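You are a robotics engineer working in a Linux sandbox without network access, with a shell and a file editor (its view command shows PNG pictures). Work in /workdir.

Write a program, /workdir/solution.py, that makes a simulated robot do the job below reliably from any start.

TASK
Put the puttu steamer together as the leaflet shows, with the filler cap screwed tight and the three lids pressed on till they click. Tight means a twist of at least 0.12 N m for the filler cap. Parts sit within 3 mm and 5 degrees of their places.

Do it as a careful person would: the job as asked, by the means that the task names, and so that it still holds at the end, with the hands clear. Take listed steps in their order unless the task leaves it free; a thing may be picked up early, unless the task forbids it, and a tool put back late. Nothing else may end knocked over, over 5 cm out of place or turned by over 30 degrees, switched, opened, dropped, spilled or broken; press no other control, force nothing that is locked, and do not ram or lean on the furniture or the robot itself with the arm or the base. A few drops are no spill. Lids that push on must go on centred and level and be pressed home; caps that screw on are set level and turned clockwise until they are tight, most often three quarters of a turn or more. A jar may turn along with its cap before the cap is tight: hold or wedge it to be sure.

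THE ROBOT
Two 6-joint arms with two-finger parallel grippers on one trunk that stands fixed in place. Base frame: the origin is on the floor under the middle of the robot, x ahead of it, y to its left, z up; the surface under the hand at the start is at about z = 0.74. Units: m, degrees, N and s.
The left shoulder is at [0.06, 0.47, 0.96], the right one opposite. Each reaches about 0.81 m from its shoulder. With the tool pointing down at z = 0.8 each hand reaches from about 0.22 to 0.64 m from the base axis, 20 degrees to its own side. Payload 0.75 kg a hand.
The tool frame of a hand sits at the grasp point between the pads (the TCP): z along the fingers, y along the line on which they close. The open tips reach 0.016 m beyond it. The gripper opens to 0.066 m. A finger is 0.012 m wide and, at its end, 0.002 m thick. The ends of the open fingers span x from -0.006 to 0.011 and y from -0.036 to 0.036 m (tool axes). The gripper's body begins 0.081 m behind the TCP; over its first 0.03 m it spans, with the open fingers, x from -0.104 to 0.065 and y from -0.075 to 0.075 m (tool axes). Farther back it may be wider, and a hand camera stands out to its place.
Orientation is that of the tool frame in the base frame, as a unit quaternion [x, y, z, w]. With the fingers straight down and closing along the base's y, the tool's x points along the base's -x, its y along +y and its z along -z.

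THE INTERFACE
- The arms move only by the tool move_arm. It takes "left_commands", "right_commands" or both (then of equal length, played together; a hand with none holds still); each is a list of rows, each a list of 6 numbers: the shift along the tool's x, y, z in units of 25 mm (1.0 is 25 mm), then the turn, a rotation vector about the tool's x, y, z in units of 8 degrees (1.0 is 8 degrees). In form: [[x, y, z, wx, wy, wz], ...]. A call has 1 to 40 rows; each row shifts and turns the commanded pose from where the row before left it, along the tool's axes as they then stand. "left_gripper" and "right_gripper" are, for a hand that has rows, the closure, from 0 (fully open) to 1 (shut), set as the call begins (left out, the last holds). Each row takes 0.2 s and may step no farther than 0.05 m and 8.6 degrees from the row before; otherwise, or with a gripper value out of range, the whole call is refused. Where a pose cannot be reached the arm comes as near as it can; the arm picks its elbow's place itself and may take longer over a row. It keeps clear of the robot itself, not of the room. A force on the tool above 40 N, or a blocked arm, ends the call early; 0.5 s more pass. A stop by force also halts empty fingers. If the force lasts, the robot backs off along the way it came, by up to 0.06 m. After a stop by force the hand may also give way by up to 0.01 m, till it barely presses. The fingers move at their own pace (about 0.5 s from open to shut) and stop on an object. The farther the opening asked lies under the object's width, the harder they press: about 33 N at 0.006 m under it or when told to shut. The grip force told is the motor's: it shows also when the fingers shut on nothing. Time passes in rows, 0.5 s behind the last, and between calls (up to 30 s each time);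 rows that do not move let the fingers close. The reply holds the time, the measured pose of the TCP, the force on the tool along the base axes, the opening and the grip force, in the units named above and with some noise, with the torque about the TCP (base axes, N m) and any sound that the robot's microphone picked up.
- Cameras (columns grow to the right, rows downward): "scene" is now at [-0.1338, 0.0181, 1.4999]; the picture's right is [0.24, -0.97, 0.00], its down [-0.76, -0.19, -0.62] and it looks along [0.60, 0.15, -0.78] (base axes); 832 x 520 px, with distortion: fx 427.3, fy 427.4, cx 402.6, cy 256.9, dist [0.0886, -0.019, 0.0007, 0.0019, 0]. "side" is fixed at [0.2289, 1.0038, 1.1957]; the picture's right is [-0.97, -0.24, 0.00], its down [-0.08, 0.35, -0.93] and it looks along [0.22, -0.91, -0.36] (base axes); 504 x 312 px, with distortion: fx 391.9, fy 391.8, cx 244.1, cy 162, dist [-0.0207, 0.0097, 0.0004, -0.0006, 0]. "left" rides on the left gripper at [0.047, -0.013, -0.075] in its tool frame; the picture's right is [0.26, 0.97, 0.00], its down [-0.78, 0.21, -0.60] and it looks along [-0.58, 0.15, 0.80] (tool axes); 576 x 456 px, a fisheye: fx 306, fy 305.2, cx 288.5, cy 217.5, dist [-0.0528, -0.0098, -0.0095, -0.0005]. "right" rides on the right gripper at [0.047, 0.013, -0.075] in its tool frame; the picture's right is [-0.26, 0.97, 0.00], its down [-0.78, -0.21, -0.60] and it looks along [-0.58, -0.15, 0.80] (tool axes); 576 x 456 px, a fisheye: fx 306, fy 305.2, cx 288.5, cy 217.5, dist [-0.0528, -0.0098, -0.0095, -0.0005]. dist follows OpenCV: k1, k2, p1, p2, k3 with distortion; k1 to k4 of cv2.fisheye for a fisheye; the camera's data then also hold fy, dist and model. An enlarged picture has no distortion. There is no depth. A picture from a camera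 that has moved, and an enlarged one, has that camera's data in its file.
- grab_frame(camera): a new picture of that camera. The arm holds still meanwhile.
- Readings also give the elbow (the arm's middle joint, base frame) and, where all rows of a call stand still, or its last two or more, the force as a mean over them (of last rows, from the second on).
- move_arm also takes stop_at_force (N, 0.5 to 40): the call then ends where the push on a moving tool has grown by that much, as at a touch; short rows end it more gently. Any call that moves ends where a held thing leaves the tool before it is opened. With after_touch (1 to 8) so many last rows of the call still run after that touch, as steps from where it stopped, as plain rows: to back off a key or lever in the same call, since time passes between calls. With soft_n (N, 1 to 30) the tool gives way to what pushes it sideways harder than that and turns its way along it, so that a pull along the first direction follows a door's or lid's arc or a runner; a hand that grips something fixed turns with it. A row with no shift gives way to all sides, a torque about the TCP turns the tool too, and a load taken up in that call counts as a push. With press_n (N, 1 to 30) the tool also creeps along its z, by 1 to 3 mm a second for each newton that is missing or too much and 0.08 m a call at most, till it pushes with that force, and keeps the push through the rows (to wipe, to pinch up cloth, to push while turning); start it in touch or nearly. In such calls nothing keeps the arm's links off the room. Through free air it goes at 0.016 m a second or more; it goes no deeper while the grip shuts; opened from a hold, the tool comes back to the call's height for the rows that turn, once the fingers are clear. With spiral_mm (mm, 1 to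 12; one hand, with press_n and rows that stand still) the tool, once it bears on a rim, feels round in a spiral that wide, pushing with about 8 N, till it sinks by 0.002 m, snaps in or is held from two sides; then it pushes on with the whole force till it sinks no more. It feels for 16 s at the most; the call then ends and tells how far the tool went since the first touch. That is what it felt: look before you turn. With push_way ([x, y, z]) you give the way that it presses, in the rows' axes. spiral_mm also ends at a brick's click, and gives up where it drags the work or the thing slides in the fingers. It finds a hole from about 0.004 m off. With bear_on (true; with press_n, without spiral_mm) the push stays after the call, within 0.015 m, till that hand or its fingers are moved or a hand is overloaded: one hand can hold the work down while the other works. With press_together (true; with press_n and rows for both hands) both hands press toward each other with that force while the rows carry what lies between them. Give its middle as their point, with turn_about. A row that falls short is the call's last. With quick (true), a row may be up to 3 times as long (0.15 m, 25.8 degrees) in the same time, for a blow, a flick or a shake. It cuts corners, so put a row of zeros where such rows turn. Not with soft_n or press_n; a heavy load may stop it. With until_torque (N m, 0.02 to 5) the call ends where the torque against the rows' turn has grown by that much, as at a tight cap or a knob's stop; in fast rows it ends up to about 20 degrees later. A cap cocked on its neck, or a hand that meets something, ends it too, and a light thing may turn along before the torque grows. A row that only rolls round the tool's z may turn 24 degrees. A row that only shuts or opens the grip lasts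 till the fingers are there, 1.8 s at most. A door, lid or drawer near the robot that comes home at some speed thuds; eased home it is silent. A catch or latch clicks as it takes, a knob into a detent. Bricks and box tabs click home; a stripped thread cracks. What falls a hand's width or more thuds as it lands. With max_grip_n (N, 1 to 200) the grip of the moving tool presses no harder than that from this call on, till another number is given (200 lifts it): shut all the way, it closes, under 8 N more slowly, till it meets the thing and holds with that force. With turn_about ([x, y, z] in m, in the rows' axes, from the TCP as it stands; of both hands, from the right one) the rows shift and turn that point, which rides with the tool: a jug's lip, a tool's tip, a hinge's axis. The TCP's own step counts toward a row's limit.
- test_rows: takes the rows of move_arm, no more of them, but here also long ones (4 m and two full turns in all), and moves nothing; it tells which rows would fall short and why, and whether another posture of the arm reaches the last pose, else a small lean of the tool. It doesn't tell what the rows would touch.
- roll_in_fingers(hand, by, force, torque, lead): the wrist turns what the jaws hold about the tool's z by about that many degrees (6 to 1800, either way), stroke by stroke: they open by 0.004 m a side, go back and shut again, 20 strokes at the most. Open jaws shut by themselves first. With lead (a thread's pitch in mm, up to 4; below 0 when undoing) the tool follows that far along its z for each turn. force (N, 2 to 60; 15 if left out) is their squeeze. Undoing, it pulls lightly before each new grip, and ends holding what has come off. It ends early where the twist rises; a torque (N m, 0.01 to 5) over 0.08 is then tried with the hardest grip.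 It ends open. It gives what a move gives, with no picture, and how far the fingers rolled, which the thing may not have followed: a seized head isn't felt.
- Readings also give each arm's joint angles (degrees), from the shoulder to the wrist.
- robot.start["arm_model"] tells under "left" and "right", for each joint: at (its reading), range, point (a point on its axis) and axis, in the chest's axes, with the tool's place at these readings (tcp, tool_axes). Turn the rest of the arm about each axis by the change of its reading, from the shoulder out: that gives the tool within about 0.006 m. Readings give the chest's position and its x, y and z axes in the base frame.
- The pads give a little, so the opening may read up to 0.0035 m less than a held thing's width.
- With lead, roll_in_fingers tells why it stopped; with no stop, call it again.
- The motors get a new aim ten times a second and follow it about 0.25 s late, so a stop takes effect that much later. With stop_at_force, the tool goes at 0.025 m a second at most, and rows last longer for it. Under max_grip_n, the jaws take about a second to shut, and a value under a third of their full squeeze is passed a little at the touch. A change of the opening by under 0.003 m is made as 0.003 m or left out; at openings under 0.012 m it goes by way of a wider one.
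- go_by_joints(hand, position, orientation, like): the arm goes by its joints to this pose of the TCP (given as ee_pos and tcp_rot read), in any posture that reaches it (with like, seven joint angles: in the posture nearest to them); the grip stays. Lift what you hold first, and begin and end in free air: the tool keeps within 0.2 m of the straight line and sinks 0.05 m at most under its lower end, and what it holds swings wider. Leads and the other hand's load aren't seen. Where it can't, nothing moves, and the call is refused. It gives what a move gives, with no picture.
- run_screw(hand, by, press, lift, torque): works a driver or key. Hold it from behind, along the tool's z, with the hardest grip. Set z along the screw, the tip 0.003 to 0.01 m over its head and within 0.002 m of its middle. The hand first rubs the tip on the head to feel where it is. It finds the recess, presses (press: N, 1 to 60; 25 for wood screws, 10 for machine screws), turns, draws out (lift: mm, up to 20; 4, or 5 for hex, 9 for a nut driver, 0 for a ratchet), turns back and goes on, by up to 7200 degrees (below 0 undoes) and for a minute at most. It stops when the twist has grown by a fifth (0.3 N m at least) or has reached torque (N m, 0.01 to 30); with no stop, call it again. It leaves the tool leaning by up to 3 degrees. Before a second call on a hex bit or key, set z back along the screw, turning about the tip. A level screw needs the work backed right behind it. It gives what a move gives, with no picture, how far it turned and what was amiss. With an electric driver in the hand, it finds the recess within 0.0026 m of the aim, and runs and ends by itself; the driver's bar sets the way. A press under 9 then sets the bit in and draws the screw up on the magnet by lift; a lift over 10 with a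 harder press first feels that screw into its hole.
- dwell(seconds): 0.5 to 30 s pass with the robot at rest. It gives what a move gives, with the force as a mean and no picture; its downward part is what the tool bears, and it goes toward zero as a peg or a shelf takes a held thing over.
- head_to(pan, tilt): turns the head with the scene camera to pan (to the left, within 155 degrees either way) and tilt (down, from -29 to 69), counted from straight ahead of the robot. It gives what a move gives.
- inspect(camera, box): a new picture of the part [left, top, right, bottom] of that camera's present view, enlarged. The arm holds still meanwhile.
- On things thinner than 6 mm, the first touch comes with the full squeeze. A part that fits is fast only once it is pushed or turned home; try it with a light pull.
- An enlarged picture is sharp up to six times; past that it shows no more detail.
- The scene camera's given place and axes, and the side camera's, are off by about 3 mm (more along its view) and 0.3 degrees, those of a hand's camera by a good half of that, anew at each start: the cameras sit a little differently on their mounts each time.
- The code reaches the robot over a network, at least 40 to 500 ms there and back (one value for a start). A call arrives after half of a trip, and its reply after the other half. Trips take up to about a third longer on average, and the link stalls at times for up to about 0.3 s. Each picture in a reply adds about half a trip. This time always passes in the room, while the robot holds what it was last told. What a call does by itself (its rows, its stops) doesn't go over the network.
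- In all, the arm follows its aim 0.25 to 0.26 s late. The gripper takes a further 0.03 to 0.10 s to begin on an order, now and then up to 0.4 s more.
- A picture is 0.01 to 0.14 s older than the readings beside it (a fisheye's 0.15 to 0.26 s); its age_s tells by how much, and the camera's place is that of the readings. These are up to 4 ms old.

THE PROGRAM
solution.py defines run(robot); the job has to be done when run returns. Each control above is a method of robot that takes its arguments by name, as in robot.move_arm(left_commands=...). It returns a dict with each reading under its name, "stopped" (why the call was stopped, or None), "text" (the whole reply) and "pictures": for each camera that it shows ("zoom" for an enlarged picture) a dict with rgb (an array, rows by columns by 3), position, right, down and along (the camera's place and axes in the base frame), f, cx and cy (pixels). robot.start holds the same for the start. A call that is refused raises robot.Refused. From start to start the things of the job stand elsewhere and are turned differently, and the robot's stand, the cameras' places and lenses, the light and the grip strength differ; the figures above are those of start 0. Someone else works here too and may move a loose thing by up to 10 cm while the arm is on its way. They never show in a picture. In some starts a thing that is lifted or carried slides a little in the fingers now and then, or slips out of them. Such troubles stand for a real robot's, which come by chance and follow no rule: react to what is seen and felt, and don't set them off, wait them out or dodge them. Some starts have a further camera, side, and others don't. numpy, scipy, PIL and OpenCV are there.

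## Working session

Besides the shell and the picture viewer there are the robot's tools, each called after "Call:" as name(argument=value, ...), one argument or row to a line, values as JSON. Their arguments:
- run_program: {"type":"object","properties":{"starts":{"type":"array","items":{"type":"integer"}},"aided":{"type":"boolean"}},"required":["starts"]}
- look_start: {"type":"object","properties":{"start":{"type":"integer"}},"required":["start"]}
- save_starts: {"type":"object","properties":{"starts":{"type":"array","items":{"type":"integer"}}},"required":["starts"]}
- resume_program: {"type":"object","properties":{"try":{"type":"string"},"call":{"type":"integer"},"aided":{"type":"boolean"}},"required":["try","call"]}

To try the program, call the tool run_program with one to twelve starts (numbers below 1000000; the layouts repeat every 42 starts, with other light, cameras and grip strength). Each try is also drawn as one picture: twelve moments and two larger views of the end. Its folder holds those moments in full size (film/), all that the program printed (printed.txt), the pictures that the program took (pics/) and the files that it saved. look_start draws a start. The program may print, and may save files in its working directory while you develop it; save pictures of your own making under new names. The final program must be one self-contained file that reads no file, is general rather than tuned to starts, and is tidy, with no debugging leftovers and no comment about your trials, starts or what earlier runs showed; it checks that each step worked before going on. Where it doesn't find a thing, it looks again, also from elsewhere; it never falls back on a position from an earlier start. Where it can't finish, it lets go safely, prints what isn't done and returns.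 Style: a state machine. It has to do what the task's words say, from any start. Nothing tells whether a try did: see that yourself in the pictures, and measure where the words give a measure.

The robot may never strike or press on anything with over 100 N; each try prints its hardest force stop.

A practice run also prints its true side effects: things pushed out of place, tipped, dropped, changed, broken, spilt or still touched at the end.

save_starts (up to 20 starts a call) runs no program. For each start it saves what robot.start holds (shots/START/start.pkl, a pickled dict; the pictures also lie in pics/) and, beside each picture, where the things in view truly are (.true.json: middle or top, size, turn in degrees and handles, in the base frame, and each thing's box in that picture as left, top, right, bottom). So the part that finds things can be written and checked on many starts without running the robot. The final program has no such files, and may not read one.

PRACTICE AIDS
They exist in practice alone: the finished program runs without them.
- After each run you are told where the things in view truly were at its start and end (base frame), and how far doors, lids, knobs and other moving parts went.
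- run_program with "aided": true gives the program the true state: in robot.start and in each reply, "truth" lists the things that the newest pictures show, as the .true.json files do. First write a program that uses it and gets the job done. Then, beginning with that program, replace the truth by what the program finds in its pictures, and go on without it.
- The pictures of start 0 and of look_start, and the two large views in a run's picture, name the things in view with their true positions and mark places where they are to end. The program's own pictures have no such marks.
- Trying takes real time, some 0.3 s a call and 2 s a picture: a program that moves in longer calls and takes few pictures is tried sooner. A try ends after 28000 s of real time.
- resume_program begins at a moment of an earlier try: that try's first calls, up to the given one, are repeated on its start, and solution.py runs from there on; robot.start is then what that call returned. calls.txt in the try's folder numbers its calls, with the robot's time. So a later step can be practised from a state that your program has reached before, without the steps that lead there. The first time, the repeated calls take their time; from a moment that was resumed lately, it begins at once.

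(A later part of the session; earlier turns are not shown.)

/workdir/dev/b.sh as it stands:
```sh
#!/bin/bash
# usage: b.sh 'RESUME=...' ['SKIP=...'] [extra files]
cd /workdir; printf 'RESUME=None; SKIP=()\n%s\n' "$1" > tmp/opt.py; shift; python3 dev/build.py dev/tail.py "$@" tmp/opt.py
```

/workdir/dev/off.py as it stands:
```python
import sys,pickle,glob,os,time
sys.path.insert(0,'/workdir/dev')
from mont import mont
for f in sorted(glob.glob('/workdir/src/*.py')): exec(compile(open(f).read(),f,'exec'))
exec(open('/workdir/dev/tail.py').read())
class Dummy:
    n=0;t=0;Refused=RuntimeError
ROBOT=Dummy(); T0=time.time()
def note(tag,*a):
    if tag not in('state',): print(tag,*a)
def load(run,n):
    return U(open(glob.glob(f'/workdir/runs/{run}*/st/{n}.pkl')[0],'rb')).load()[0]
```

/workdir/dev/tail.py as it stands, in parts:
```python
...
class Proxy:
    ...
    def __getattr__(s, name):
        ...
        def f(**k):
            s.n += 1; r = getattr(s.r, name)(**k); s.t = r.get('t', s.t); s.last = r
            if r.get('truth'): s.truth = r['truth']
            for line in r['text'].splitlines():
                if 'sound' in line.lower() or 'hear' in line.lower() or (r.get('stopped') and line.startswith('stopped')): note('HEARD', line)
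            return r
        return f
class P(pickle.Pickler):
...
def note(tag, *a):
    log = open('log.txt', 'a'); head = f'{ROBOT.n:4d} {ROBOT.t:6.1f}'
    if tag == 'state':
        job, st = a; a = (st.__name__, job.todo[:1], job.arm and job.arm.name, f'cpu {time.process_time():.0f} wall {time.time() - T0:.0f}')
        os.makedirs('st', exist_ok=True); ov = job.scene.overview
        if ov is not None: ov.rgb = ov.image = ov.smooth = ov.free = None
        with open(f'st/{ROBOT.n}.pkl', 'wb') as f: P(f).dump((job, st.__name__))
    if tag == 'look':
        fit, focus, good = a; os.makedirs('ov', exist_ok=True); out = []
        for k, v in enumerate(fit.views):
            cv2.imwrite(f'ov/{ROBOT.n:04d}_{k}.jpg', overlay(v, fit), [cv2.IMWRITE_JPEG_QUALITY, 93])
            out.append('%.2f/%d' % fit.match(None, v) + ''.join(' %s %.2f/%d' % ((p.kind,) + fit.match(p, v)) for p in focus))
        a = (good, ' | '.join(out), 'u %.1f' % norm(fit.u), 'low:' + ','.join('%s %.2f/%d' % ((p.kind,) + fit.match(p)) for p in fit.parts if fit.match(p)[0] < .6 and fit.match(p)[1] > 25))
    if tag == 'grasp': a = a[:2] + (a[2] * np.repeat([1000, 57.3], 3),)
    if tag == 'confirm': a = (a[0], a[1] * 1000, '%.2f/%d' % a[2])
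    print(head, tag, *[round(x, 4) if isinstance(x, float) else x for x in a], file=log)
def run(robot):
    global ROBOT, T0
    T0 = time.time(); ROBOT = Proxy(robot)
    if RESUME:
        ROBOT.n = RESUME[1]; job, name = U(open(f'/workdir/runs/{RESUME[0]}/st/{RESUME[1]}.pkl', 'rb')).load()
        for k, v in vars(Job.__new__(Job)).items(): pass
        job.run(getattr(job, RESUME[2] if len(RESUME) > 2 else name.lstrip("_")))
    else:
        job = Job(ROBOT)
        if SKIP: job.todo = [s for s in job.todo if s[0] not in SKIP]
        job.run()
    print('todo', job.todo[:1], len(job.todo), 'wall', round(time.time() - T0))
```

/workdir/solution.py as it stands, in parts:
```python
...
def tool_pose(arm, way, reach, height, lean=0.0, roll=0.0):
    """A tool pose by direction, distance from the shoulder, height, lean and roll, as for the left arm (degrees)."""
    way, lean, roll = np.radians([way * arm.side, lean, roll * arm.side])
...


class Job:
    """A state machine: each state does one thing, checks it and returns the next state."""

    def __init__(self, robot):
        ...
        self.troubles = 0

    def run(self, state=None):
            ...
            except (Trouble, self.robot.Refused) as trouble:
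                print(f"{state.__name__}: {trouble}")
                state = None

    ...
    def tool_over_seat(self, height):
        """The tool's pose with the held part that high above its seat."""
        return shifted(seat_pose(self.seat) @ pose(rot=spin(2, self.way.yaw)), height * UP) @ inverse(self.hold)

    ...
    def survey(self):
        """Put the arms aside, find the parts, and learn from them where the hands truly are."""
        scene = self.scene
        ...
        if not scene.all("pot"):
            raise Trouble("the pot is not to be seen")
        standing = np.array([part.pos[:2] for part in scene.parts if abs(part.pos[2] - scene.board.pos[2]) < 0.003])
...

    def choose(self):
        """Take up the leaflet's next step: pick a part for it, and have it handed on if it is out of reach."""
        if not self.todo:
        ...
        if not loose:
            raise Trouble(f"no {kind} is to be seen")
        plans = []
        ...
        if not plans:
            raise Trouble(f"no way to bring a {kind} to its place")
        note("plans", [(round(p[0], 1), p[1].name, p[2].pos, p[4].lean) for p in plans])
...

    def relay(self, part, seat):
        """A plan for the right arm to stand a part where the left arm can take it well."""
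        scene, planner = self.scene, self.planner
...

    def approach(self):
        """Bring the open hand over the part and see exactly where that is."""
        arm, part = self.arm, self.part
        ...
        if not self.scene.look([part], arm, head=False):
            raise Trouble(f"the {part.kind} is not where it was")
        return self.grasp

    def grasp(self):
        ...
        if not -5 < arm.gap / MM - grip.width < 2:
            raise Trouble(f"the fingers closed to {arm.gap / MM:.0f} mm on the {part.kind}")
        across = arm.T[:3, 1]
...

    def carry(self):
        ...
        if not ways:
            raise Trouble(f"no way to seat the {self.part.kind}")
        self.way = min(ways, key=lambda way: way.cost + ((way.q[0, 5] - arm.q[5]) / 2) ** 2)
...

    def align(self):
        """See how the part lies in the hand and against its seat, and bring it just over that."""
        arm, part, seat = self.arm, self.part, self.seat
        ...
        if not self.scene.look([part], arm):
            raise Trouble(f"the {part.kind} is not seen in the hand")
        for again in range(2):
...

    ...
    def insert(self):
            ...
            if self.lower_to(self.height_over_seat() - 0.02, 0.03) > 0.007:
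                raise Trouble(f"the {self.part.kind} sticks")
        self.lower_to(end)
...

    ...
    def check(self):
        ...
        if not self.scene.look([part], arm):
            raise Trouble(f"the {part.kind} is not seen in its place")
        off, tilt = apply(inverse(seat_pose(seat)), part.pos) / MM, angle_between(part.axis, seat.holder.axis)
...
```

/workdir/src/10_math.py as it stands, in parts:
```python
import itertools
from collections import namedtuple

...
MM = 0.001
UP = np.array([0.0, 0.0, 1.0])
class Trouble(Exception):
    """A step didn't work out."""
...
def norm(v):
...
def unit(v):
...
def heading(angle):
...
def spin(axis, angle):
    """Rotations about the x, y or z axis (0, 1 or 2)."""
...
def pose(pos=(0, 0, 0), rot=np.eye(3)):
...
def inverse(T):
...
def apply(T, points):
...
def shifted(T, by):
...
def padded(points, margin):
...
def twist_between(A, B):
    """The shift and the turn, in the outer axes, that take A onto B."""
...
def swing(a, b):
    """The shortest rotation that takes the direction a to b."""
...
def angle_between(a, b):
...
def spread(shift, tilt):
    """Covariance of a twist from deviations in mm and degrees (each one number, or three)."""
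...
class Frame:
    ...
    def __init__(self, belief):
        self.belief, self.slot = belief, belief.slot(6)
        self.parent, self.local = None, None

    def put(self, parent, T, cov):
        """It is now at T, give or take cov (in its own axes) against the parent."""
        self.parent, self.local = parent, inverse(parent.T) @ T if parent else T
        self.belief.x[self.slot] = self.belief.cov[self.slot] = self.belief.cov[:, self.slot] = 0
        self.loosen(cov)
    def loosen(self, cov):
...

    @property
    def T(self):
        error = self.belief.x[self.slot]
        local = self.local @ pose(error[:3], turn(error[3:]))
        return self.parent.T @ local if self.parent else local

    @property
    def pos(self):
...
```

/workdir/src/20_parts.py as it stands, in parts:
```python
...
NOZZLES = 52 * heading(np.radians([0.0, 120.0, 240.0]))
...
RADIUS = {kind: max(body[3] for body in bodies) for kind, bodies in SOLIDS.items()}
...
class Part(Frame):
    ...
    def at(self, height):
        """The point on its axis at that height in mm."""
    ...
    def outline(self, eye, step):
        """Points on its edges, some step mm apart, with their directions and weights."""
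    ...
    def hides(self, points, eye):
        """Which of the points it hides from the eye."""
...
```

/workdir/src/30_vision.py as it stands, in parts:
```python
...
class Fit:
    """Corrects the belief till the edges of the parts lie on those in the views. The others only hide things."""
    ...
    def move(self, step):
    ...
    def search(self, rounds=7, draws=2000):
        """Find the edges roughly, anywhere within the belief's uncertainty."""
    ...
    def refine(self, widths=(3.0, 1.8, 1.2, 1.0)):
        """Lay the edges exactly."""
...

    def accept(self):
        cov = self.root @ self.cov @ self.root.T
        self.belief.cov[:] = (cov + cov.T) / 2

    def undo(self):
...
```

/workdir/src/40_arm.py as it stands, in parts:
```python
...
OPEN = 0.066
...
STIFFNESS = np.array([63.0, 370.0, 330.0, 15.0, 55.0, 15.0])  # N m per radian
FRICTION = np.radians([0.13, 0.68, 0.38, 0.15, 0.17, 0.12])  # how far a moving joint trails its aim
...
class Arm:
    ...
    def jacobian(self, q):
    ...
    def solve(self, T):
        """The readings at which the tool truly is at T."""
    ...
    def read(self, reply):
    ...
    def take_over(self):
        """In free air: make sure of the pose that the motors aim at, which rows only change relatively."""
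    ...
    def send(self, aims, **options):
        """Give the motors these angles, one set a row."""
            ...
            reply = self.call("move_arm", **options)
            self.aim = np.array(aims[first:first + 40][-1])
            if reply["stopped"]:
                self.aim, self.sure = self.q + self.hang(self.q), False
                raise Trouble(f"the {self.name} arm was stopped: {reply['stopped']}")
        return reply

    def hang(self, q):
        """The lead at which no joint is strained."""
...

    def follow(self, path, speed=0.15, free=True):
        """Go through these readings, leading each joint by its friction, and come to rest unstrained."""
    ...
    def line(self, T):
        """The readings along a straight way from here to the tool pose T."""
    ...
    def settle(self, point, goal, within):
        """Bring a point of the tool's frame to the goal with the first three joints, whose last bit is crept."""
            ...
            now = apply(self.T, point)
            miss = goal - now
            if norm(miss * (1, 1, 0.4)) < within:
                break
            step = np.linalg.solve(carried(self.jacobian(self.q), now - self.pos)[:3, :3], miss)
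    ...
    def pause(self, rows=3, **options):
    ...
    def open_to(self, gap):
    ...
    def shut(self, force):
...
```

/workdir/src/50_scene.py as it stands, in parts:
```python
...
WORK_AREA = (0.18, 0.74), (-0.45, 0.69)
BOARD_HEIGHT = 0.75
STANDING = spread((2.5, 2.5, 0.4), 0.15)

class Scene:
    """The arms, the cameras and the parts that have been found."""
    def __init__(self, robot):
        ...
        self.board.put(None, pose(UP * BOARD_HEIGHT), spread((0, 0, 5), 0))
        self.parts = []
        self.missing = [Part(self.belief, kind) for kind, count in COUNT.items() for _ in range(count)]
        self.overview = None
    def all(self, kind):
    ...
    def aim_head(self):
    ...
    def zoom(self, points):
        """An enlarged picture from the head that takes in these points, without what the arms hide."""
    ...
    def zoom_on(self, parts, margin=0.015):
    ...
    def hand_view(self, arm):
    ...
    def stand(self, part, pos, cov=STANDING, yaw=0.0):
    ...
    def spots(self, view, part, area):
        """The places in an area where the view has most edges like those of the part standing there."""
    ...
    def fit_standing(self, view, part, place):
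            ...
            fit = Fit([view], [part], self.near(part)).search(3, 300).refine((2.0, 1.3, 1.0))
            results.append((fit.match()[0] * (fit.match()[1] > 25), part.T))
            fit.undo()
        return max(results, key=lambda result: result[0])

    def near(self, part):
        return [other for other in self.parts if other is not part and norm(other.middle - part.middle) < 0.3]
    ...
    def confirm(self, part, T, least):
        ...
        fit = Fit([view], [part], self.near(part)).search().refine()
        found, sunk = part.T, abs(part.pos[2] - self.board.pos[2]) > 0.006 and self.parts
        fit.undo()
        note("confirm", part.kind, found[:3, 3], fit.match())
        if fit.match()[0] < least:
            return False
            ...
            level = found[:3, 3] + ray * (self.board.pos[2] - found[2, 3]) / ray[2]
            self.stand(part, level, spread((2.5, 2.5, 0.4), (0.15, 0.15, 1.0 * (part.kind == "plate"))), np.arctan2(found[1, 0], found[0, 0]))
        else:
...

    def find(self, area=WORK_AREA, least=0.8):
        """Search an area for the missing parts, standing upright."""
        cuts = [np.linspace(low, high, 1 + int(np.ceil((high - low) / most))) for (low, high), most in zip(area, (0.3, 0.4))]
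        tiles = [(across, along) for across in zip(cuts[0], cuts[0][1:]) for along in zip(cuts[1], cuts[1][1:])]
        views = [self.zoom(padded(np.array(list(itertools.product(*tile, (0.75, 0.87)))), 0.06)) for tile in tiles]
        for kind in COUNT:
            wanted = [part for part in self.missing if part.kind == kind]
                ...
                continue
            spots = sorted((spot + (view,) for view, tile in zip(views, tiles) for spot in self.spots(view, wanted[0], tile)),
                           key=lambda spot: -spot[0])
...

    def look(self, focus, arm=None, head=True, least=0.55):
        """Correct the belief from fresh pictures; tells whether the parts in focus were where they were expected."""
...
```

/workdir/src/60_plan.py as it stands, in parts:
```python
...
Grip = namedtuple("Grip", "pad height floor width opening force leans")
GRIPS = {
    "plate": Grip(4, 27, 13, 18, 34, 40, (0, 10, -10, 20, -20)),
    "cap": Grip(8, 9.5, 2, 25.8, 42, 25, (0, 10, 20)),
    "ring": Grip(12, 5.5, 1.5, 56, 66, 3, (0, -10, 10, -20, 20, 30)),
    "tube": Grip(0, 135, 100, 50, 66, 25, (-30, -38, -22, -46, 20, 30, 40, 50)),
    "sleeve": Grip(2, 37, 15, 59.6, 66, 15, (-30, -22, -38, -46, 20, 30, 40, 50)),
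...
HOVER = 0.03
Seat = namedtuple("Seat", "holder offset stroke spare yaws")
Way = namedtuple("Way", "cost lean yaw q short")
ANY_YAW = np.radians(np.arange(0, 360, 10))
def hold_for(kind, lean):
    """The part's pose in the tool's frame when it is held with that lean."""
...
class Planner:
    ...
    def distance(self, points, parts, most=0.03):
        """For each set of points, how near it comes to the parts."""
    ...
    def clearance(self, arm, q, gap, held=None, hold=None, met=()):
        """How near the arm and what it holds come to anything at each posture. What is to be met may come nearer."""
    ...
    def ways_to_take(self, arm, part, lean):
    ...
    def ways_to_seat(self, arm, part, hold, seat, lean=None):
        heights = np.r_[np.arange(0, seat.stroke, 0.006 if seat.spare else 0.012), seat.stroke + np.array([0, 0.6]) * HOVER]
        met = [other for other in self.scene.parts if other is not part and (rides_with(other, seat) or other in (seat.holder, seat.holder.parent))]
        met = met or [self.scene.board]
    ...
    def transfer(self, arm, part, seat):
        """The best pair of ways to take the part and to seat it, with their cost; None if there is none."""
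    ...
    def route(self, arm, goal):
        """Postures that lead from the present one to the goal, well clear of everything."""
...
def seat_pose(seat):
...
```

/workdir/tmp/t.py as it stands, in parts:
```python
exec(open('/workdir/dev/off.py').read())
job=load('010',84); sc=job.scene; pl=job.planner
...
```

```bash
cd /workdir
python3 - <<'EOF'
p='/workdir/src/10_math.py'; s=open(p).read()
s=s.replace("""        self.parent, self.local = None, None
""","""        self.parent = self.local = self.slack = None
""")
s=s.replace("""        self.parent, self.local = parent, inverse(parent.T) @ T if parent else T
""","""        self.parent, self.local, self.slack = parent, inverse(parent.T) @ T if parent else T, cov
""")
open(p,'w').write(s)

p='/workdir/src/20_parts.py'; s=open(p).read()
s=s.replace("""    @property
    def middle(self):""","""    @property
    def stack(self):
        \"\"\"Itself and the parts that bear it.\"\"\"
        return [self] + (self.parent.stack if isinstance(self.parent, Part) else [])

    @property
    def middle(self):""")
open(p,'w').write(s)

p='/workdir/src/30_vision.py'; s=open(p).read()
s=s.replace("""    def accept(self):""","""    def merit(self):
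        return sum(trace.weights @ (hit - 0.5) for trace, hit in self.hits)

    def accept(self):""")
s=s.replace("""        cov = self.root @ self.cov @ self.root.T
""","""        self.move(0)
        cov = self.root @ self.cov @ self.root.T
""")
open(p,'w').write(s)

p='/workdir/src/40_arm.py'; s=open(p).read()
s=s.replace('''            self.aim = np.array(aims[first:first + 40][-1])
            if reply["stopped"]:
                self.aim, self.sure = self.q + self.hang(self.q), False
                raise Trouble(f"the {self.name} arm was stopped: {reply['stopped']}")
        return reply
''','''            before, self.aim = self.aim, np.array(aims[first:first + 40][-1])
            if reply["stopped"] and "until_torque" in options:
                self.aim, self.sure = np.r_[before[:5], self.q[5] + self.torque[2] / STIFFNESS[5]], False
                break
            if reply["stopped"]:
                self.aim, self.sure = self.q + self.hang(self.q), False
                raise Trouble(f"the {self.name} arm was stopped: {reply['stopped']}")
        return reply
''')
s=s.replace('''    def follow(self, path''','''    def pressing(self, q, force):
        """The aim at which the tool, held up at the posture q, pushes straight down with that force."""
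        lead = -force * self.jacobian(q)[2] / STIFFNESS
        return q + self.hang(q) + lead + np.clip(4 * lead, -FRICTION, FRICTION)

    def relax(self):
        self.send([self.q + self.hang(self.q)] * 2)

    def roll_to(self, angle, pace, **options):
        """Turn the last joint alone to that angle, by pace degrees a row."""
        goal = np.r_[self.aim[:5], np.radians(angle)]
        rows = int(np.ceil(abs(angle - np.degrees(self.aim[5])) / pace))
        return self.send(np.vstack([np.linspace(self.aim, goal, rows + 1)[1:], goal]), **options)

    def dip(self, angle):
        """Sink by the shoulder alone, which strays less than a move of all joints."""
        goal, lead = self.aim + np.eye(6)[1] * angle, np.eye(6)[1] * FRICTION
        self.send(np.vstack([np.linspace(self.aim + lead, goal + lead, 5), goal + lead, goal + lead, goal]))

    def follow(self, path''')
s=s.replace('''            miss = goal - now
''','''            miss = goal - now
            note("settle", miss / MM)
''')
open(p,'w').write(s)

p='/workdir/src/50_scene.py'; s=open(p).read()
a=s.index("    def look(self, focus")
s=s[:a]+'''    def lose(self, part):
        for rider in [other for other in self.parts if part in other.stack]:
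            self.parts.remove(rider)
            self.missing.append(rider)

    def look(self, focus, arm=None, head=True):
        """Correct the belief from fresh pictures; tells whether the parts in focus were about where they should be."""
        if arm:
            arm.pause(2)
        return self.explain(([self.hand_view(arm)] if arm else []) + ([self.zoom_on(focus)] if head and focus else []), focus)

    def explain(self, views, focus):
        """Fit the parts to the views, allowing those in focus more and more freedom till they match."""
        for part in self.parts:
            part.loosen(spread(0.04, 0.01))
        cov, fits = self.belief.cov.copy(), []
        for freedom in (0, 1, 3):
            for part in {bearer for part in focus for bearer in part.stack}:
                part.loosen(freedom ** 2 * part.slack)
            fit = Fit(views, self.parts).search(8, 2000 * (1 + freedom)).refine()
            each = [fit.match(part, view) for part in focus + [None] for view in views]
            seen = fit.match()[0] > 0.6 and all(match > 0.55 and count > 15 for match, count in map(fit.match, focus))
            note("look", fit, focus, seen, freedom)
            fit.undo()
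            self.belief.cov[:] = cov
            if seen:
                fits.append((fit.merit() - 5 * freedom, fit))
                if all(match > 0.75 or count < 30 for match, count in each):
                    break
        if fits:
            fit = max(fits, key=lambda pair: pair[0])[1]
            fit.accept()
            self.doubted |= {part for part in self.parts if fit.match(part)[0] < 0.3 and fit.match(part)[1] > 60}
        return bool(fits)

    def review(self):
        """With the arms aside: give up the parts that are gone from their places, and search for all that are missing."""
        tiles = self.tiles()
        fit = Fit([view for view, _ in tiles], self.parts).refine()
        fit.undo()
        for part in list(self.parts):
            match, count = fit.match(part)
            if part in self.parts and (match < 0.6 and count > 30 or part in self.doubted) and not self.look([part]):
                note("lost", part.kind, part.pos, match, count)
                self.lose(part)
        self.doubted = set()
        self.find(tiles)


'''
s=s.replace("""        self.parts = []
""","""        self.parts, self.doubted = [], set()
""")
s=s.replace('''    def find(self, area=WORK_AREA, least=0.8):
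        """Search an area for the missing parts, standing upright."""
        cuts = [np.linspace(low, high, 1 + int(np.ceil((high - low) / most))) for (low, high), most in zip(area, (0.3, 0.4))]
        tiles = [(across, along) for across in zip(cuts[0], cuts[0][1:]) for along in zip(cuts[1], cuts[1][1:])]
        views = [self.zoom(padded(np.array(list(itertools.product(*tile, (0.75, 0.87)))), 0.06)) for tile in tiles]
''','''    def tiles(self):
        """Pictures from the head that cover the work area, each with its piece of that."""
        cuts = [np.linspace(low, high, 1 + int(np.ceil((high - low) / most))) for (low, high), most in zip(WORK_AREA, (0.3, 0.4))]
        areas = [(across, along) for across in zip(cuts[0], cuts[0][1:]) for along in zip(cuts[1], cuts[1][1:])]
        return [(self.zoom(padded(np.array(list(itertools.product(*area, (0.75, 0.87)))), 0.06)), area) for area in areas]

    def find(self, tiles, least=0.8):
        """Search the pictures for the missing parts, standing upright."""
''')
s=s.replace("for view, tile in zip(views, tiles) for spot in self.spots(view, wanted[0], tile))","for view, area in tiles for spot in self.spots(view, wanted[0], area))")
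s=s.replace("""            results.append((fit.match()[0] * (fit.match()[1] > 25), part.T))
""","""            results.append((self.evidence(fit), part.T))
""")
s=s.replace('''    def near(self, part):''','''    @staticmethod
    def evidence(fit):
        """The share of a single part's edges that were found, less if most of it is out of sight."""
        (view,), (part,), (match, count) = fit.views, fit.parts, fit.match()
        eye = view.camera.pos
        points = part.outline(eye, 4 * norm(part.at(20) - eye) / view.f[0] / MM)[0]
        return match * min(1.0, 0.5 + 0.7 * count / (~part.hides(points, eye)).sum()) * (count > 25)

    def near(self, part):''')
s=s.replace('''        found, sunk = part.T, abs(part.pos[2] - self.board.pos[2]) > 0.006 and self.parts
        fit.undo()
        note("confirm", part.kind, found[:3, 3], fit.match())
        if fit.match()[0] < least:''','''        found, evidence = part.T, self.evidence(fit)
        sunk = part.kind == "tube" and part.pos[2] < self.board.pos[2] - 0.006
        fit.undo()
        note("confirm", part.kind, found[:3, 3], (evidence, fit.match()[1]))
        if evidence < least:''')
s=s.replace("""            self.stand(part, level, spread((2.5, 2.5, 0.4), (0.15, 0.15, 1.0 * (part.kind == "plate"))), np.arctan2(found[1, 0], found[0, 0]))""",
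"""            self.stand(part, level, yaw=np.arctan2(found[1, 0], found[0, 0]))""")
s=s.replace("STANDING = spread((2.5, 2.5, 0.4), 0.15)","STANDING = spread((2.5, 2.5, 0.4), (0.15, 0.15, 1.0))")
open(p,'w').write(s)

p='/workdir/src/60_plan.py'; s=open(p).read()
s=s.replace('"holder offset stroke spare yaws"','"holder offset stroke spare within yaws"')
s=s.replace("other in (seat.holder, seat.holder.parent))]","other in getattr(seat.holder, \"stack\", ()))]")
s=s.replace('"cap": Grip(8, 9.5, 2, 25.8, 42, 25, (0, 10, 20)),','"cap": Grip(8, 9.5, 2, 25.8, 42, 30, (0,)),')
open(p,'w').write(s)
EOF
cat > /workdir/src/70_job.py <<'EOF'
# ---------------------------------------------------------------- the job

LEAFLET = [("plate", 0), ("cap", 0)] + [(kind, n) for kind in ("ring", "tube", "sleeve", "sieve", "lid") for n in range(3)]

# Where each kind sits: on what, how high on it, how high above that it first meets something, from how high above
# it the hand may let it slide the rest of the way, and how closely it has to be aimed (mm).
SEATS = {
    "plate": ("pot", 78, 7, 0, 0.9),
    "cap": ("plate", 36.5, 8, 0, 0.7),
    "ring": ("plate", 10, 20.4, 0, 0.9),
    "tube": ("plate", 17, 13.4, 0, 1.2),
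    "sleeve": ("tube", 45, 105, 60, 0.35),
    "sieve": ("tube", 13.4, 136.6, 45, 0.9),
    "lid": ("tube", 143, 7, 0, 0.45),
}
EASY_REACH = 0.565  # from the shoulder to the pot, for the cap to be turned with the fingers straight down
TIGHT = 0.22  # N m as read: 0.12, the wrist's friction and a margin


def tool_pose(arm, way, reach, height, lean=0.0, roll=0.0):
    """A tool pose by direction, distance from the shoulder, height, lean and roll, as for the left arm (degrees)."""
    way, lean, roll = np.radians([way * arm.side, lean, roll * arm.side])
    return pose(np.r_[arm.shoulder[:2], height] + reach * heading(way), spin(2, way) @ spin(1, np.pi - lean) @ spin(2, roll))


class Job:
    """A state machine: each state does one thing, checks it and returns the next state."""

    def __init__(self, robot):
        self.robot, self.scene = robot, Scene(robot)
        self.planner = Planner(self.scene)
        self.fitted, self.troubles = {}, Counter()
        self.arm = self.step = self.part = self.seat = self.way = self.spots = self.nozzles = None
        self.strokes = 0

    def run(self, state=None):
        state = state or self.survey
        while state:
            note("state", self, state)
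            try:
                state = state()
            except (Trouble, self.robot.Refused) as trouble:
                print(f"{state.__name__}: {trouble}")
                note("TROUBLE", trouble)
                self.troubles[self.step] += 1
                state = self.recover if self.troubles[self.step] <= PATIENCE else None

    @property
    def todo(self):
        return [step for step in LEAFLET if self.fitted.get(step) not in self.scene.parts]

    # -- moves

    def travel(self, arm, goal):
        if not arm.sure:
            arm.take_over()
        arm.parked = False
        for q in self.planner.route(arm, goal):
            arm.follow([q], 0.14 if arm.load else 0.18)

    def park(self, arm):
        if not arm.parked:
            self.travel(arm, arm.solve(tool_pose(arm, 25, 0.27, 1.07, 0, 60)))
            arm.parked = True

    def rise(self, height, speed=0.05):
        self.arm.follow(self.arm.line(shifted(self.arm.T, height * UP)), speed)

    def lower_to(self, height, speed=0.02):
        """Lower the held part along the axis of its seat; tells by how much it fell short."""
        self.arm.follow(self.arm.line(self.tool_over_seat(height)), speed, free=False)
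        note("lower", height / MM, self.offset / MM, self.arm.force)
        return self.offset[2] - height

    def close_on(self, tool):
        """Shut the fingers on the part with the tool at that pose."""
        arm, part, grip = self.arm, self.part, GRIPS[self.part.kind]
        arm.settle(np.zeros(3), tool[:3, 3], 0.0011)
        arm.shut(grip.force)
        note("grasp", part.kind, arm.gap, twist_between(tool, arm.T))
        if not self.gripping():
            raise Trouble(f"the fingers closed to {arm.gap / MM:.0f} mm on the {part.kind}")
        across = arm.T[:3, 1]
        part.put(arm, shifted(part.T, across * (across @ (arm.pos - part.at(grip.height)))), spread(1.5, 1.5))
        arm.load = part

    def let_go(self, T):
        """Open the fingers; the part then lies at about T."""
        arm, part, holder = self.arm, self.part, self.seat.holder
        arm.relax()
        arm.open_to(min(OPEN, (GRIPS[part.kind].width + 10) * MM))
        arm.load = None
        part.put(holder, T, spread(1.5, (1.2, 1.2, 3)) if self.mounting else STANDING)
        self.jostle()

    def jostle(self):
        """What bears the part may have been pushed a little."""
        for bearer in self.seat.holder.stack if self.mounting else ():
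            bearer.loosen(spread((0.7, 0.7, 0.05), (0.1, 0.1, 0.7)))

    # -- measures

    @property
    def mounting(self):
        return self.seat.holder is not self.scene.board

    @property
    def hold(self):
        return inverse(self.arm.T) @ self.part.T

    @property
    def offset(self):
        return apply(inverse(seat_pose(self.seat)), self.part.pos)

    def gripping(self):
        return -6 < self.arm.gap / MM - GRIPS[self.part.kind].width < 2.5

    def look(self, head=True):
        return self.scene.look([self.part] + [self.seat.holder] * self.mounting, self.arm, head)

    def tool_over_seat(self, height):
        """The tool's pose with the held part that high above its seat."""
        return shifted(seat_pose(self.seat) @ pose(rot=spin(2, self.way.yaw)), height * UP) @ inverse(self.hold)

    def seat_for(self, kind, n):
        holder, height, *lengths = SEATS[kind]
        holder = self.scene.all("pot")[0] if holder == "pot" else self.fitted[holder, n * (holder == "tube")]
        offset, yaws = height * UP, ANY_YAW
        inward = inverse(holder.T)[:3] @ np.r_[self.scene.left.shoulder, 1]
        if kind == "plate":
            yaws = np.arctan2(inward[1], inward[0]) + np.radians(np.add.outer([0, 120, 240], [-8, 0, 8]).ravel())
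        elif kind in ("ring", "tube"):
            self.nozzles = self.nozzles or sorted(NOZZLES, key=lambda nozzle: nozzle @ inward)
            offset = offset + self.nozzles[n]
        return Seat(holder, offset, *np.multiply(lengths, MM), yaws)

    def pot_too_far(self):
        return norm((self.scene.all("pot")[0].pos - self.scene.left.shoulder)[:2]) - EASY_REACH

    # -- states

    def survey(self):
        """Put the arms aside, find the parts, and learn from them where the hands truly are."""
        scene = self.scene
        for arm in scene.arms:
            self.park(arm)
        scene.aim_head()
        scene.find(scene.tiles())
        if not scene.all("pot"):
            raise Trouble("the pot is not to be seen")
        standing = np.array([part.pos[:2] for part in scene.parts if abs(part.pos[2] - scene.board.pos[2]) < 0.003])
        self.spots = cv2.convexHull(standing.astype(np.float32))
        for arm, way in ((scene.right, -42), (scene.left, -25)):
            for turned, reach, height, lean, roll in ((0, 0.42, 1.02, 0, 0), (-12, 0.52, 1.0, 28, 150), (8, 0.4, 0.98, 0, 80)):
                self.travel(arm, arm.solve(tool_pose(arm, way + turned, reach, height, lean, roll)))
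                scene.look([], arm)
            if arm is scene.right:
                self.park(arm)
        return self.choose

    def review(self):
        """Put the arms aside and take stock."""
        for arm in self.scene.arms:
            self.park(arm)
        self.scene.review()
        self.fitted = {step: part for step, part in self.fitted.items() if part in self.scene.parts}
        return self.choose

    def choose(self):
        """Take up the leaflet's next step: pick a part for it, and have it handed on if it is out of reach."""
        scene = self.scene
        if scene.doubted:
            return self.review
        if not self.todo:
            return self.finish
        kind, n = self.step = self.todo[0]
        if not scene.all("pot"):
            raise Trouble("the pot is not to be seen")
        seat = self.seat_for(kind, n)
        loose = sorted((part for part in scene.all(kind) if part not in self.fitted.values()),
                       key=lambda part: norm(part.pos - scene.left.shoulder))
        loose = [part for part in loose if part.parent is not scene.board] or loose
        if not loose:
            raise Trouble(f"no {kind} is to be seen")
        plans = []
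        for part in loose:
            plan = self.planner.transfer(scene.left, part, seat)
            if plan:
                plans.append((plan[0], scene.left, part, seat, plan[1]))
                if plan[1].cost < 1:
                    break
        if min([plan[4].cost for plan in plans], default=np.inf) > 3:
            for part in loose:
                relay = self.relay(part, seat)
                if relay:
                    plans.append(relay)
                    break
        if not plans:
            raise Trouble(f"no way to bring a {kind} to its place")
        note("plans", [(round(float(p[0]), 1), p[1].name, p[2].pos, p[4].lean) for p in plans])
        _, self.arm, self.part, self.seat, self.way = min(plans, key=lambda plan: plan[0])
        return self.approach

    def relay(self, part, seat):
        """A plan for the right arm to stand a part where the left arm can take it well."""
        scene, planner = self.scene, self.planner
        if norm((part.pos - scene.right.shoulder)[:2]) > norm((part.pos - scene.left.shoulder)[:2]) + 0.06:
            return None
        grid = np.array([(x, y, scene.board.pos[2]) for x, y in itertools.product(*(np.arange(*ends, 0.015) for ends in WORK_AREA))
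                         if cv2.pointPolygonTest(self.spots, (x, y), True) > 0.012])
        room = np.min([norm((grid - other.pos)[:, :2]) - RADIUS[other.kind] * MM for other in scene.parts if other is not part], 0)
        room -= RADIUS[part.kind] * MM
        costs = np.maximum(norm(grid - scene.left.shoulder) - 0.56, 0) + np.maximum(norm(grid - scene.right.shoulder) - 0.6, 0) \
            + 2 * np.maximum(0.05 - room, 0) + np.where(room > 0.012, 0, np.inf)
        was, tried, best = part.local, [], None
        for k in np.argsort(costs):
            if len(tried) >= (3 if best else 10) or not np.isfinite(costs[k]):
                break
            if all(norm(grid[k] - other) > 0.025 for other in tried):
                tried.append(grid[k])
                spot = Seat(scene.board, apply(inverse(scene.board.T), grid[k]) / MM, 0.003, 0, 0.005, ANY_YAW)
                first = planner.transfer(scene.right, part, spot)
                part.local = pose(spot.offset * MM)
                second = first and planner.transfer(scene.left, part, seat)
                part.local = was
                if second and (not best or second[0] + 0.3 * first[0] + 2 < best[0]):
                    best = second[0] + 0.3 * first[0] + 2, scene.right, part, spot, first[1]
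        return best

    def approach(self):
        """Bring the open hand over the part and see exactly where that is."""
        arm, part = self.arm, self.part
        for other in self.scene.arms:
            if other is not arm:
                self.park(other)
        arm.open_to(GRIPS[part.kind].opening * MM)
        self.travel(arm, self.way.q[-1])
        part.loosen(spread((1, 1, 0.1), 0.05))
        if not self.scene.look([part], arm, head=False):
            self.scene.doubted.add(part)
            raise Trouble(f"the {part.kind} is not where it was")
        if self.scene.doubted and self.troubles[self.step] < 2:
            raise Trouble("something has been moved")
        return self.grasp

    def grasp(self):
        arm, part = self.arm, self.part
        tool = part.T @ pose(rot=spin(2, self.way.yaw)) @ inverse(hold_for(part.kind, self.way.lean))
        arm.follow(arm.line(shifted(tool, 0.8 * HOVER * UP)), 0.04)
        arm.follow(arm.line(shifted(tool, 0.001 * UP)), 0.03)
        if norm(arm.pos - tool[:3, 3]) > 0.007:
            raise Trouble(f"the fingers don't get round the {part.kind}")
        self.close_on(tool)
        self.rise(HOVER, 0.04)
        return self.carry

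    def carry(self):
        arm = self.arm
        ways = self.planner.ways_to_seat(arm, self.part, self.hold, self.seat)
        if not ways:
            raise Trouble(f"no way to seat the {self.part.kind}")
        self.way = min(ways, key=lambda way: way.cost + ((way.q[0, 5] - arm.q[5]) / 2) ** 2)
        note("way", self.way.cost, np.degrees(self.way.q[0]), self.way.short)
        self.travel(arm, self.way.q[-1])
        return self.align

    def align(self):
        """See how the part lies in the hand and against its seat, and bring it just over that."""
        arm, part, seat = self.arm, self.part, self.seat
        part.loosen(spread(1.0, 1.0))
        for _ in range(1 + (seat.within < 0.8 * MM)):
            before = self.offset
            if not self.gripping() or not self.look():
                raise Trouble(f"the {part.kind} is not seen in the hand")
            note("seen", before / MM, self.offset / MM, angle_between(part.axis, UP))
            poised = arm.tool(arm.solve(self.tool_over_seat(seat.stroke)) - np.eye(6)[1] * 0.004 / self.reach)
            if norm(poised[:3, 3] - arm.pos) > 0.003:
                arm.follow(arm.line(poised), 0.03)
            part.loosen(spread(0.3, 0.3))
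        foot = self.hold[:3, 3]
        arm.settle(foot, apply(poised, foot), seat.within)
        return self.enter if self.mounting else self.lower

    @property
    def reach(self):
        return norm((self.part.pos - self.arm.shoulder)[:2])

    def enter(self):
        """Let the part down past the first rim that it has to clear."""
        arm, part, seat = self.arm, self.part, self.seat
        for depth in (self.offset[2] - seat.stroke + 0.005, 0.003):
            if self.offset[2] > seat.stroke - 0.003:
                arm.dip(depth / self.reach)
                note("enter", seat.stroke / MM, self.offset / MM, arm.force)
        self.jostle()
        if self.offset[2] > seat.stroke - 0.0018:
            raise Trouble(f"the {part.kind} doesn't go in")
        self.strokes = 0
        return {"cap": self.screw, "lid": self.press}.get(part.kind, self.lower)

    def lower(self):
        end = self.way.short or -0.002
        while self.offset[2] > end + 0.03:
            if self.lower_to(self.offset[2] - 0.022, 0.03) > 0.008:
                raise Trouble(f"the {self.part.kind} sticks")
        if self.lower_to(end) > 0.008:
            raise Trouble(f"the {self.part.kind} doesn't go down")
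        return self.draw_near if self.part.kind == "plate" and self.mounting and self.pot_too_far() > 0.006 else self.release

    def draw_near(self):
        """Pull the pot closer, by the plate that now sits in it."""
        arm, pot, far = self.arm, self.seat.holder, self.pot_too_far()
        others = [part for part in self.scene.parts if part not in (pot, self.part)]
        ways = spin(2, np.radians([0, 15, -15, 30, -30, 45, -45])) @ unit((arm.shoulder - pot.pos) * (1, 1, 0))
        ways *= max(min(far, 0.04), far - 0.012)
        room = np.minimum(self.planner.distance(pot.skin + ways[:, None], others), 0.012)
        before = self.part.pos
        arm.follow(arm.line(shifted(self.tool_over_seat(-0.002), ways[room.argmax()])), 0.02, free=False)
        pot.put(pot.parent, shifted(pot.T, (self.part.pos - before) * (1, 1, 0)), STANDING)
        return self.release

    def screw(self):
        """Turn the cap as far as the wrist goes or till it resists, and then feel whether it is tight."""
        arm = self.arm
        self.strokes += 1
        if self.strokes > 8:
            raise Trouble("the cap doesn't get tight")
        arm.send([arm.pressing(arm.q, 3)] * 3)
        stopped = arm.roll_to(140, 10, until_torque=0.08)["stopped"]
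        note("stroke", stopped, np.degrees(arm.q[5]), self.offset / MM, arm.torque, arm.force)
        if not self.gripping():
            raise Trouble("the cap has left the fingers")
        if stopped or arm.torque[2] > 0.12:
            arm.send([arm.aim + arm.pressing(arm.q, 14) - arm.pressing(arm.q, 3)] * 4)
            felt = []
            while np.degrees(arm.aim[5]) < 168 and len(felt) < 8:
                arm.roll_to(np.degrees(arm.aim[5]) + 4, 4)
                felt.append(arm.torque[2])
                note("tighten", np.degrees(arm.q[5]), self.offset / MM, arm.torque, arm.force)
                if len(felt) > 1 and min(felt[-2:]) > TIGHT:
                    self.seat.holder.loosen(spread((1, 1, 0), (0, 0, 6)))
                    self.seat.holder.parent.loosen(spread((2, 2, 0), 0))
                    return self.release
        return self.regrip

    def regrip(self):
        """Let go of the cap, turn the wrist back and take it again."""
        arm, part, target = self.arm, self.part, seat_pose(self.seat)
        self.let_go(shifted(target, UP * np.clip(self.offset[2], 0, 0.005)))
        arm.roll_to(-165, 20)
        if not self.look(head=False):
            raise Trouble("the cap is not on the neck")
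        note("regrip", self.offset / MM)
        tool = shifted(target, part.pos - target[:3, 3]) @ inverse(hold_for("cap", 0))
        goal = np.r_[arm.solve(tool)[:5], arm.q[5]]
        arm.follow([goal], 0.02)
        self.close_on(arm.tool(goal))
        return self.screw

    def press(self):
        """Push the lid straight down, harder and harder, till it clicks."""
        arm = self.arm
        for force in (4, 8, 12, 16, 20, 25, 30, 35):
            reply = arm.send([arm.pressing(arm.solve(self.tool_over_seat(self.offset[2])), force)] * 4)
            note("press", force, self.offset / MM, arm.force, [k for k in reply if k[:4] not in ("left", "righ")], reply["text"][-150:])
            if "click" in reply["text"]:
                return self.release
        raise Trouble("the lid doesn't click")

    def release(self):
        part, seat = self.part, self.seat
        target, back = seat_pose(seat), seat.stroke + 0.6 * HOVER - self.offset[2]
        self.let_go(pose(target[:3, 3], swing(part.axis, target[:3, 2]) @ part.T[:3, :3]))
        self.rise(max(back, HOVER), 0.05)
        return self.check if self.mounting else self.choose

    def check(self):
        """See that the part sits in its place."""
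        part, seat = self.part, self.seat
        if not self.look():
            self.scene.doubted.add(part)
            raise Trouble(f"the {part.kind} is not seen in its place")
        offset, tilt = self.offset / MM, angle_between(part.axis, seat.holder.axis)
        note("CHECK", part.kind, offset, tilt)
        if norm(offset) > 3 or tilt > 4:
            raise Trouble(f"the {part.kind} is {norm(offset):.1f} mm and {tilt:.1f} degrees off its place")
        self.fitted[self.step] = part
        return self.choose

    def recover(self):
        """After any trouble: back off, and go on with what is still in the hand or else take stock."""
        arm, part = self.arm, self.part
        if arm and arm.load:
            arm.pause(3)
            if self.gripping():
                near = norm(self.offset[:2]) < 0.02
                self.rise(max(0.01, near * (self.seat.stroke + 0.6 * HOVER - self.offset[2])))
                return self.carry
            self.scene.lose(part)
            arm.load = None
        if arm and not arm.parked:
            arm.open_to(GRIPS[part.kind].opening * MM)
            self.rise(HOVER)
        return self.review

    def finish(self):
        for arm in self.scene.arms:
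            self.park(arm)


PATIENCE = 4


def run(robot):
    Job(robot).run()
EOF
cd /workdir && sed -i 's/from collections import namedtuple/from collections import Counter, namedtuple/' src/10_math.py
python3 - <<'EOF'
p='/workdir/dev/tail.py'; s=open(p).read()
s=s.replace("fit, focus, good = a;","fit, focus, good, lvl = a;").replace("{ROBOT.n:04d}_{k}.jpg","{ROBOT.n:04d}_{k}{'abcd'[lvl]}.jpg").replace("a = (good, ' | '","a = (good, lvl, ' | '")
s=s.replace("""        if SKIP: job.todo = [s for s in job.todo if s[0] not in SKIP]
""","")
s=s.replace("    T0 = time.time(); ROBOT = Proxy(robot)\n","    T0 = time.time(); ROBOT = Proxy(robot)\n    LEAFLET[:] = [s for s in LEAFLET if s[0] not in SKIP and s not in SKIP]\n")
s=s.replace("    print('todo'","    note('state', job, job.review)\n    print('todo'")
s=s.replace("if 'sound' in line.lower() or 'hear' in line.lower() or (r.get('stopped') and line.startswith('stopped')): note('HEARD', line)","if any(w in line.lower() for w in ('sound', 'hear', 'click', 'thud', 'crack')): note('HEARD', line)")
s=s.replace("            return r\n","            if r.get('stopped'): note('STOPPED', r['stopped'])\n            return r\n")
s=s.replace("        for k, v in vars(Job.__new__(Job)).items(): pass\n","        job.troubles.clear()\n")
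open(p,'w').write(s)
EOF
dev/b.sh "" && python3 -m pyflakes solution.py 2>/dev/null | head
```

```text
1587 lines
```

```bash
cd /workdir && cat dev/s1.py | head -40; ls shots/1 shots/1/pics; python3 -c "
import json;d=json.load(open('/workdir/shots/1/pics/000_scene.true.json'));print(type(d), d[0] if isinstance(d,list) else list(d.items())[0])"
```

```text
exec(open('/workdir/dev/dbg.py').read())
import time,json
NAME={'puttu pot':'pot','nozzle plate':'plate','sealing ring':'ring','puttu tube':'tube','coir sleeve':'sleeve','stemmed sieve':'sieve','filler cap':'cap','tube lid':'lid'}
def truth(s):
    T=json.load(open(f'shots/{s%42}/pics/000_scene.true.json')); T=T if isinstance(T,list) else T['things']
    return [(NAME[t['name']],np.array(t['centre'])) for t in T if t['name'] in NAME]
class Fake:
    def __init__(s,st): s.start=st
if __name__=='__main__':
  for f in sorted(glob.glob('runs/00[6-9]*/log.pkl'))[:9:2]:
    s=int(f.split('start')[1].split('/')[0]); d=pickle.load(open(f,'rb')); S=Scene(Fake(d['start'])); S.head.put(None,camera_pose(d['scene']),spread(3,.3))
    V=[(View(z[3],S.head),((z[0]-.14,z[0]+.14),(z[1]-.19,z[1]+.19))) for z in d['zooms']]; Tr=truth(s); t0=time.time()
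    for kind in COUNT:
        p=[p for p in S.missing if p.kind==kind][0]; F=sorted([x for v,a in V for x in S.spots(v,p,a)],key=lambda x:-x[0]); out=[]
        for sc,xy in F:
            if all(norm(xy-o[1])>.012 for o in out): out.append((sc,xy))
            if len(out)>=COUNT[kind]+3: break
        def lab(xy):
            k,c=min(Tr,key=lambda t:norm(t[1][:2]-xy)); e=norm(c[:2]-xy); return ('*' if k==kind and e<.02 else k if e<.03 else '-')
        print(s,kind,' '.join(f'{sc:.2f}{lab(xy)}' for sc,xy in out))
    print(time.time()-t0)
shots/1:
pics
start.pkl

shots/1/pics:
000_left.json
000_left.png
000_left.true.json
000_right.json
000_right.png
000_right.true.json
000_scene.json
000_scene.png
000_scene.true.json
000_side.json
000_side.png
000_side.true.json
<class 'dict'> ('time_s', 0.0)
```

```bash
cd /workdir && cat > dev/dry.py <<'EOF'
# planning-only dry run on the true layouts
exec(open('/workdir/dev/off.py').read())
import json
NAME={'puttu pot':'pot','nozzle plate':'plate','sealing ring':'ring','puttu tube':'tube','coir sleeve':'sleeve','stemmed sieve':'sieve','filler cap':'cap','tube lid':'lid'}
def truth(s):
    T={}
    for f in glob.glob(f'/workdir/shots/{s%42}/pics/000_*.true.json'):
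        for t in json.load(open(f))['things']:
            if t['name'] in NAME: T[(t['name'],tuple(t['centre']))]=(NAME[t['name']],np.array(t['centre']))
    return list(T.values())
class Fake:
    Refused=RuntimeError
    def __init__(s,st): s.start=st
def note(*a): pass
def dry(s,verbose=False):
    job=Job(Fake(pickle.load(open(f'/workdir/shots/{s}/start.pkl','rb')))); sc=job.scene; sc.board.put(None,pose(UP*.752),spread(0,0))
    for kind,c in truth(s):
        p=[p for p in sc.missing if p.kind==kind][0]; sc.stand(p,c); sc.missing.remove(p); sc.parts.append(p)
    lid=sc.all('lid')[0].pos if sc.all('lid') else np.array([.33,.02,0])
    for k,p in enumerate([p for p in sc.missing if p.kind=='lid']):
        sc.stand(p,(lid[0]-.01,lid[1]-.11*(k+1))); sc.missing.remove(p); sc.parts.append(p)
    job.spots=cv2.convexHull(np.array([p.pos[:2] for p in sc.parts],np.float32))
    for arm in sc.arms:
        arm.sure=True
        def follow(path,speed=0,free=True,arm=arm): arm.q=np.array(path[-1]); arm.travelled=getattr(arm,'travelled',0)+1
        arm.follow=follow; job.park(arm)
    out=[]; t0=time.time()
    try:
      while job.todo:
        job.choose(); arm,part=job.arm,job.part; take=job.way
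        for o in sc.arms:
            if o is not arm: job.park(o)
        arm.gap=GRIPS[part.kind].opening*MM; job.travel(arm,take.q[-1])
        arm.q=take.q[0]; part.put(arm,part.T,STANDING); arm.load=part; arm.gap=GRIPS[part.kind].width*MM; job.rise(HOVER)
        job.carry(); put=job.way; arm.q=arm.solve(job.tool_over_seat(put.short)); back=job.seat.stroke+.6*HOVER-put.short
        part.put(job.seat.holder,seat_pose(job.seat)@pose(rot=spin(2,put.yaw)),STANDING); arm.load=None
        if part.kind=='plate' and job.pot_too_far()>.006:
            pot=job.seat.holder; far=job.pot_too_far(); d=unit((arm.shoulder-pot.pos)*(1,1,0))*max(min(far,.04),far-.012); pot.put(sc.board,shifted(pot.T,d),STANDING); arm.q=arm.solve(shifted(arm.T,d))
        arm.gap=min(OPEN,arm.gap+.01); job.rise(max(back,HOVER))
        if job.mounting: job.fitted[job.step]=part
        out.append(f"{part.kind[:2]}{'' if job.mounting else 'R'}{take.lean}"+(f"/{take.cost:.0f}/{put.cost:.0f}" if max(take.cost,put.cost)>1.5 else '')+(f"_{put.short*1000:.0f}" if put.short else ''))
        if len(out)>35: raise Trouble('loop')
    except Trouble as e: out.append(f'!!! {job.step} {e}')
    print(s,'%.0fs'%(time.time()-t0),' '.join(out),flush=True); return job
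if __name__=='__main__':
    for s in sys.argv[1:]: dry(int(s))
EOF
OMP_NUM_THREADS=1 python3 dev/dry.py 0 1 & OMP_NUM_THREADS=1 python3 dev/dry.py 33 2; wait
```

```text
33 0s pl20 !!! ('cap', 0) no way to bring a cap to its place
0 7s pl0 ca0 ri0 ri0 ri0 tu-46 tuR-30 tu-30 tuR-30 tu-30 !!! ('sleeve', 0) no free way for the left arm
2 20s pl0 ca0 ri0 ri0 ri0 tu-38 tuR-38/2/0 tu-30 tuR-30 tu-30 sl-38/1/2_6 sl-38 sl-30 si-30/0/2_18 si-30/0/2_18 si-30/0/2_18 li-20 li-20/2/0 liR-20 li-20
1 20s pl0 ca0 ri0 ri0 ri0 tu-46 tuR-38 tu-30 tuR-30 tu-30 sl-30/1/4_42 sl-38/2/1 slR-30 sl-30 si-30/0/2_18 si-30/0/2_18 si-30/0/2_18 li-20 li-20 liR-20 li-20
```

```bash
cd /workdir && cat > tmp/t.py <<'EOF'
__name__='x'
exec(open('/workdir/dev/dry.py').read())
job=dry(33); sc=job.scene; pl=job.planner; cap=sc.all('cap')[0]; print(cap.pos, sc.all('pot')[0].pos, job.pot_too_far())
seat=job.seat_for('cap',0)
print(len(pl.ways_to_take(sc.left,cap,0)), len(pl.ways_to_seat(sc.left,cap,hold_for('cap',0),seat)))
job=dry(0); sc=job.scene; pl=job.planner; arm=sc.left; print(job.part.kind, job.part.pos, job.way.lean, np.degrees(arm.q), np.degrees(job.way.q[-1]), arm.load, arm.pos)
hold=arm.load and job.hold
print(pl.clearance(arm,np.array([arm.q,job.way.q[-1]]),arm.gap,arm.load,hold))
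for p in sc.parts: print(p.kind,p.pos*1000,end='; ')
EOF
python3 tmp/t.py
```

```text
33 0s pl20 !!! ('cap', 0) no way to bring a cap to its place
[0.34 0.08 0.75] [0.46 0.06 0.75] 0.01200000000000001
0 7
0 7s pl0 ca0 ri0 ri0 ri0 tu-46 tuR-30 tu-30 tuR-30 tu-30 !!! ('sleeve', 0) no free way for the left arm
sleeve [ 0.41 -0.03  0.75] -22 [-44.04  13.4   90.52   9.62  47.25 161.08] [-61.01  62.75  44.46  19.64  60.04 121.02] None [0.41 0.17 1.01]
[0.01 0.01]
pot [442. 128. 752.]; plate [442. 128. 830.]; ring [493.18 137.17 840.  ]; tube [493.18 137.17 847.  ]; sleeve [407. -32. 752.]; sieve [538. 524. 752.]; ring [424.35  79.09 840.  ]; tube [424.35  79.09 847.  ]; sleeve [ 426. -130.  752.]; sieve [444. 538. 752.]; ring [408.46 167.74 840.  ]; tube [408.46 167.74 847.  ]; sleeve [ 428. -265.  752.]; sieve [301. 500. 752.]; cap [442.  128.  866.5]; lid [287.  14. 752.]; lid [277. -96. 752.]; lid [ 277. -206.  752.]; 
```

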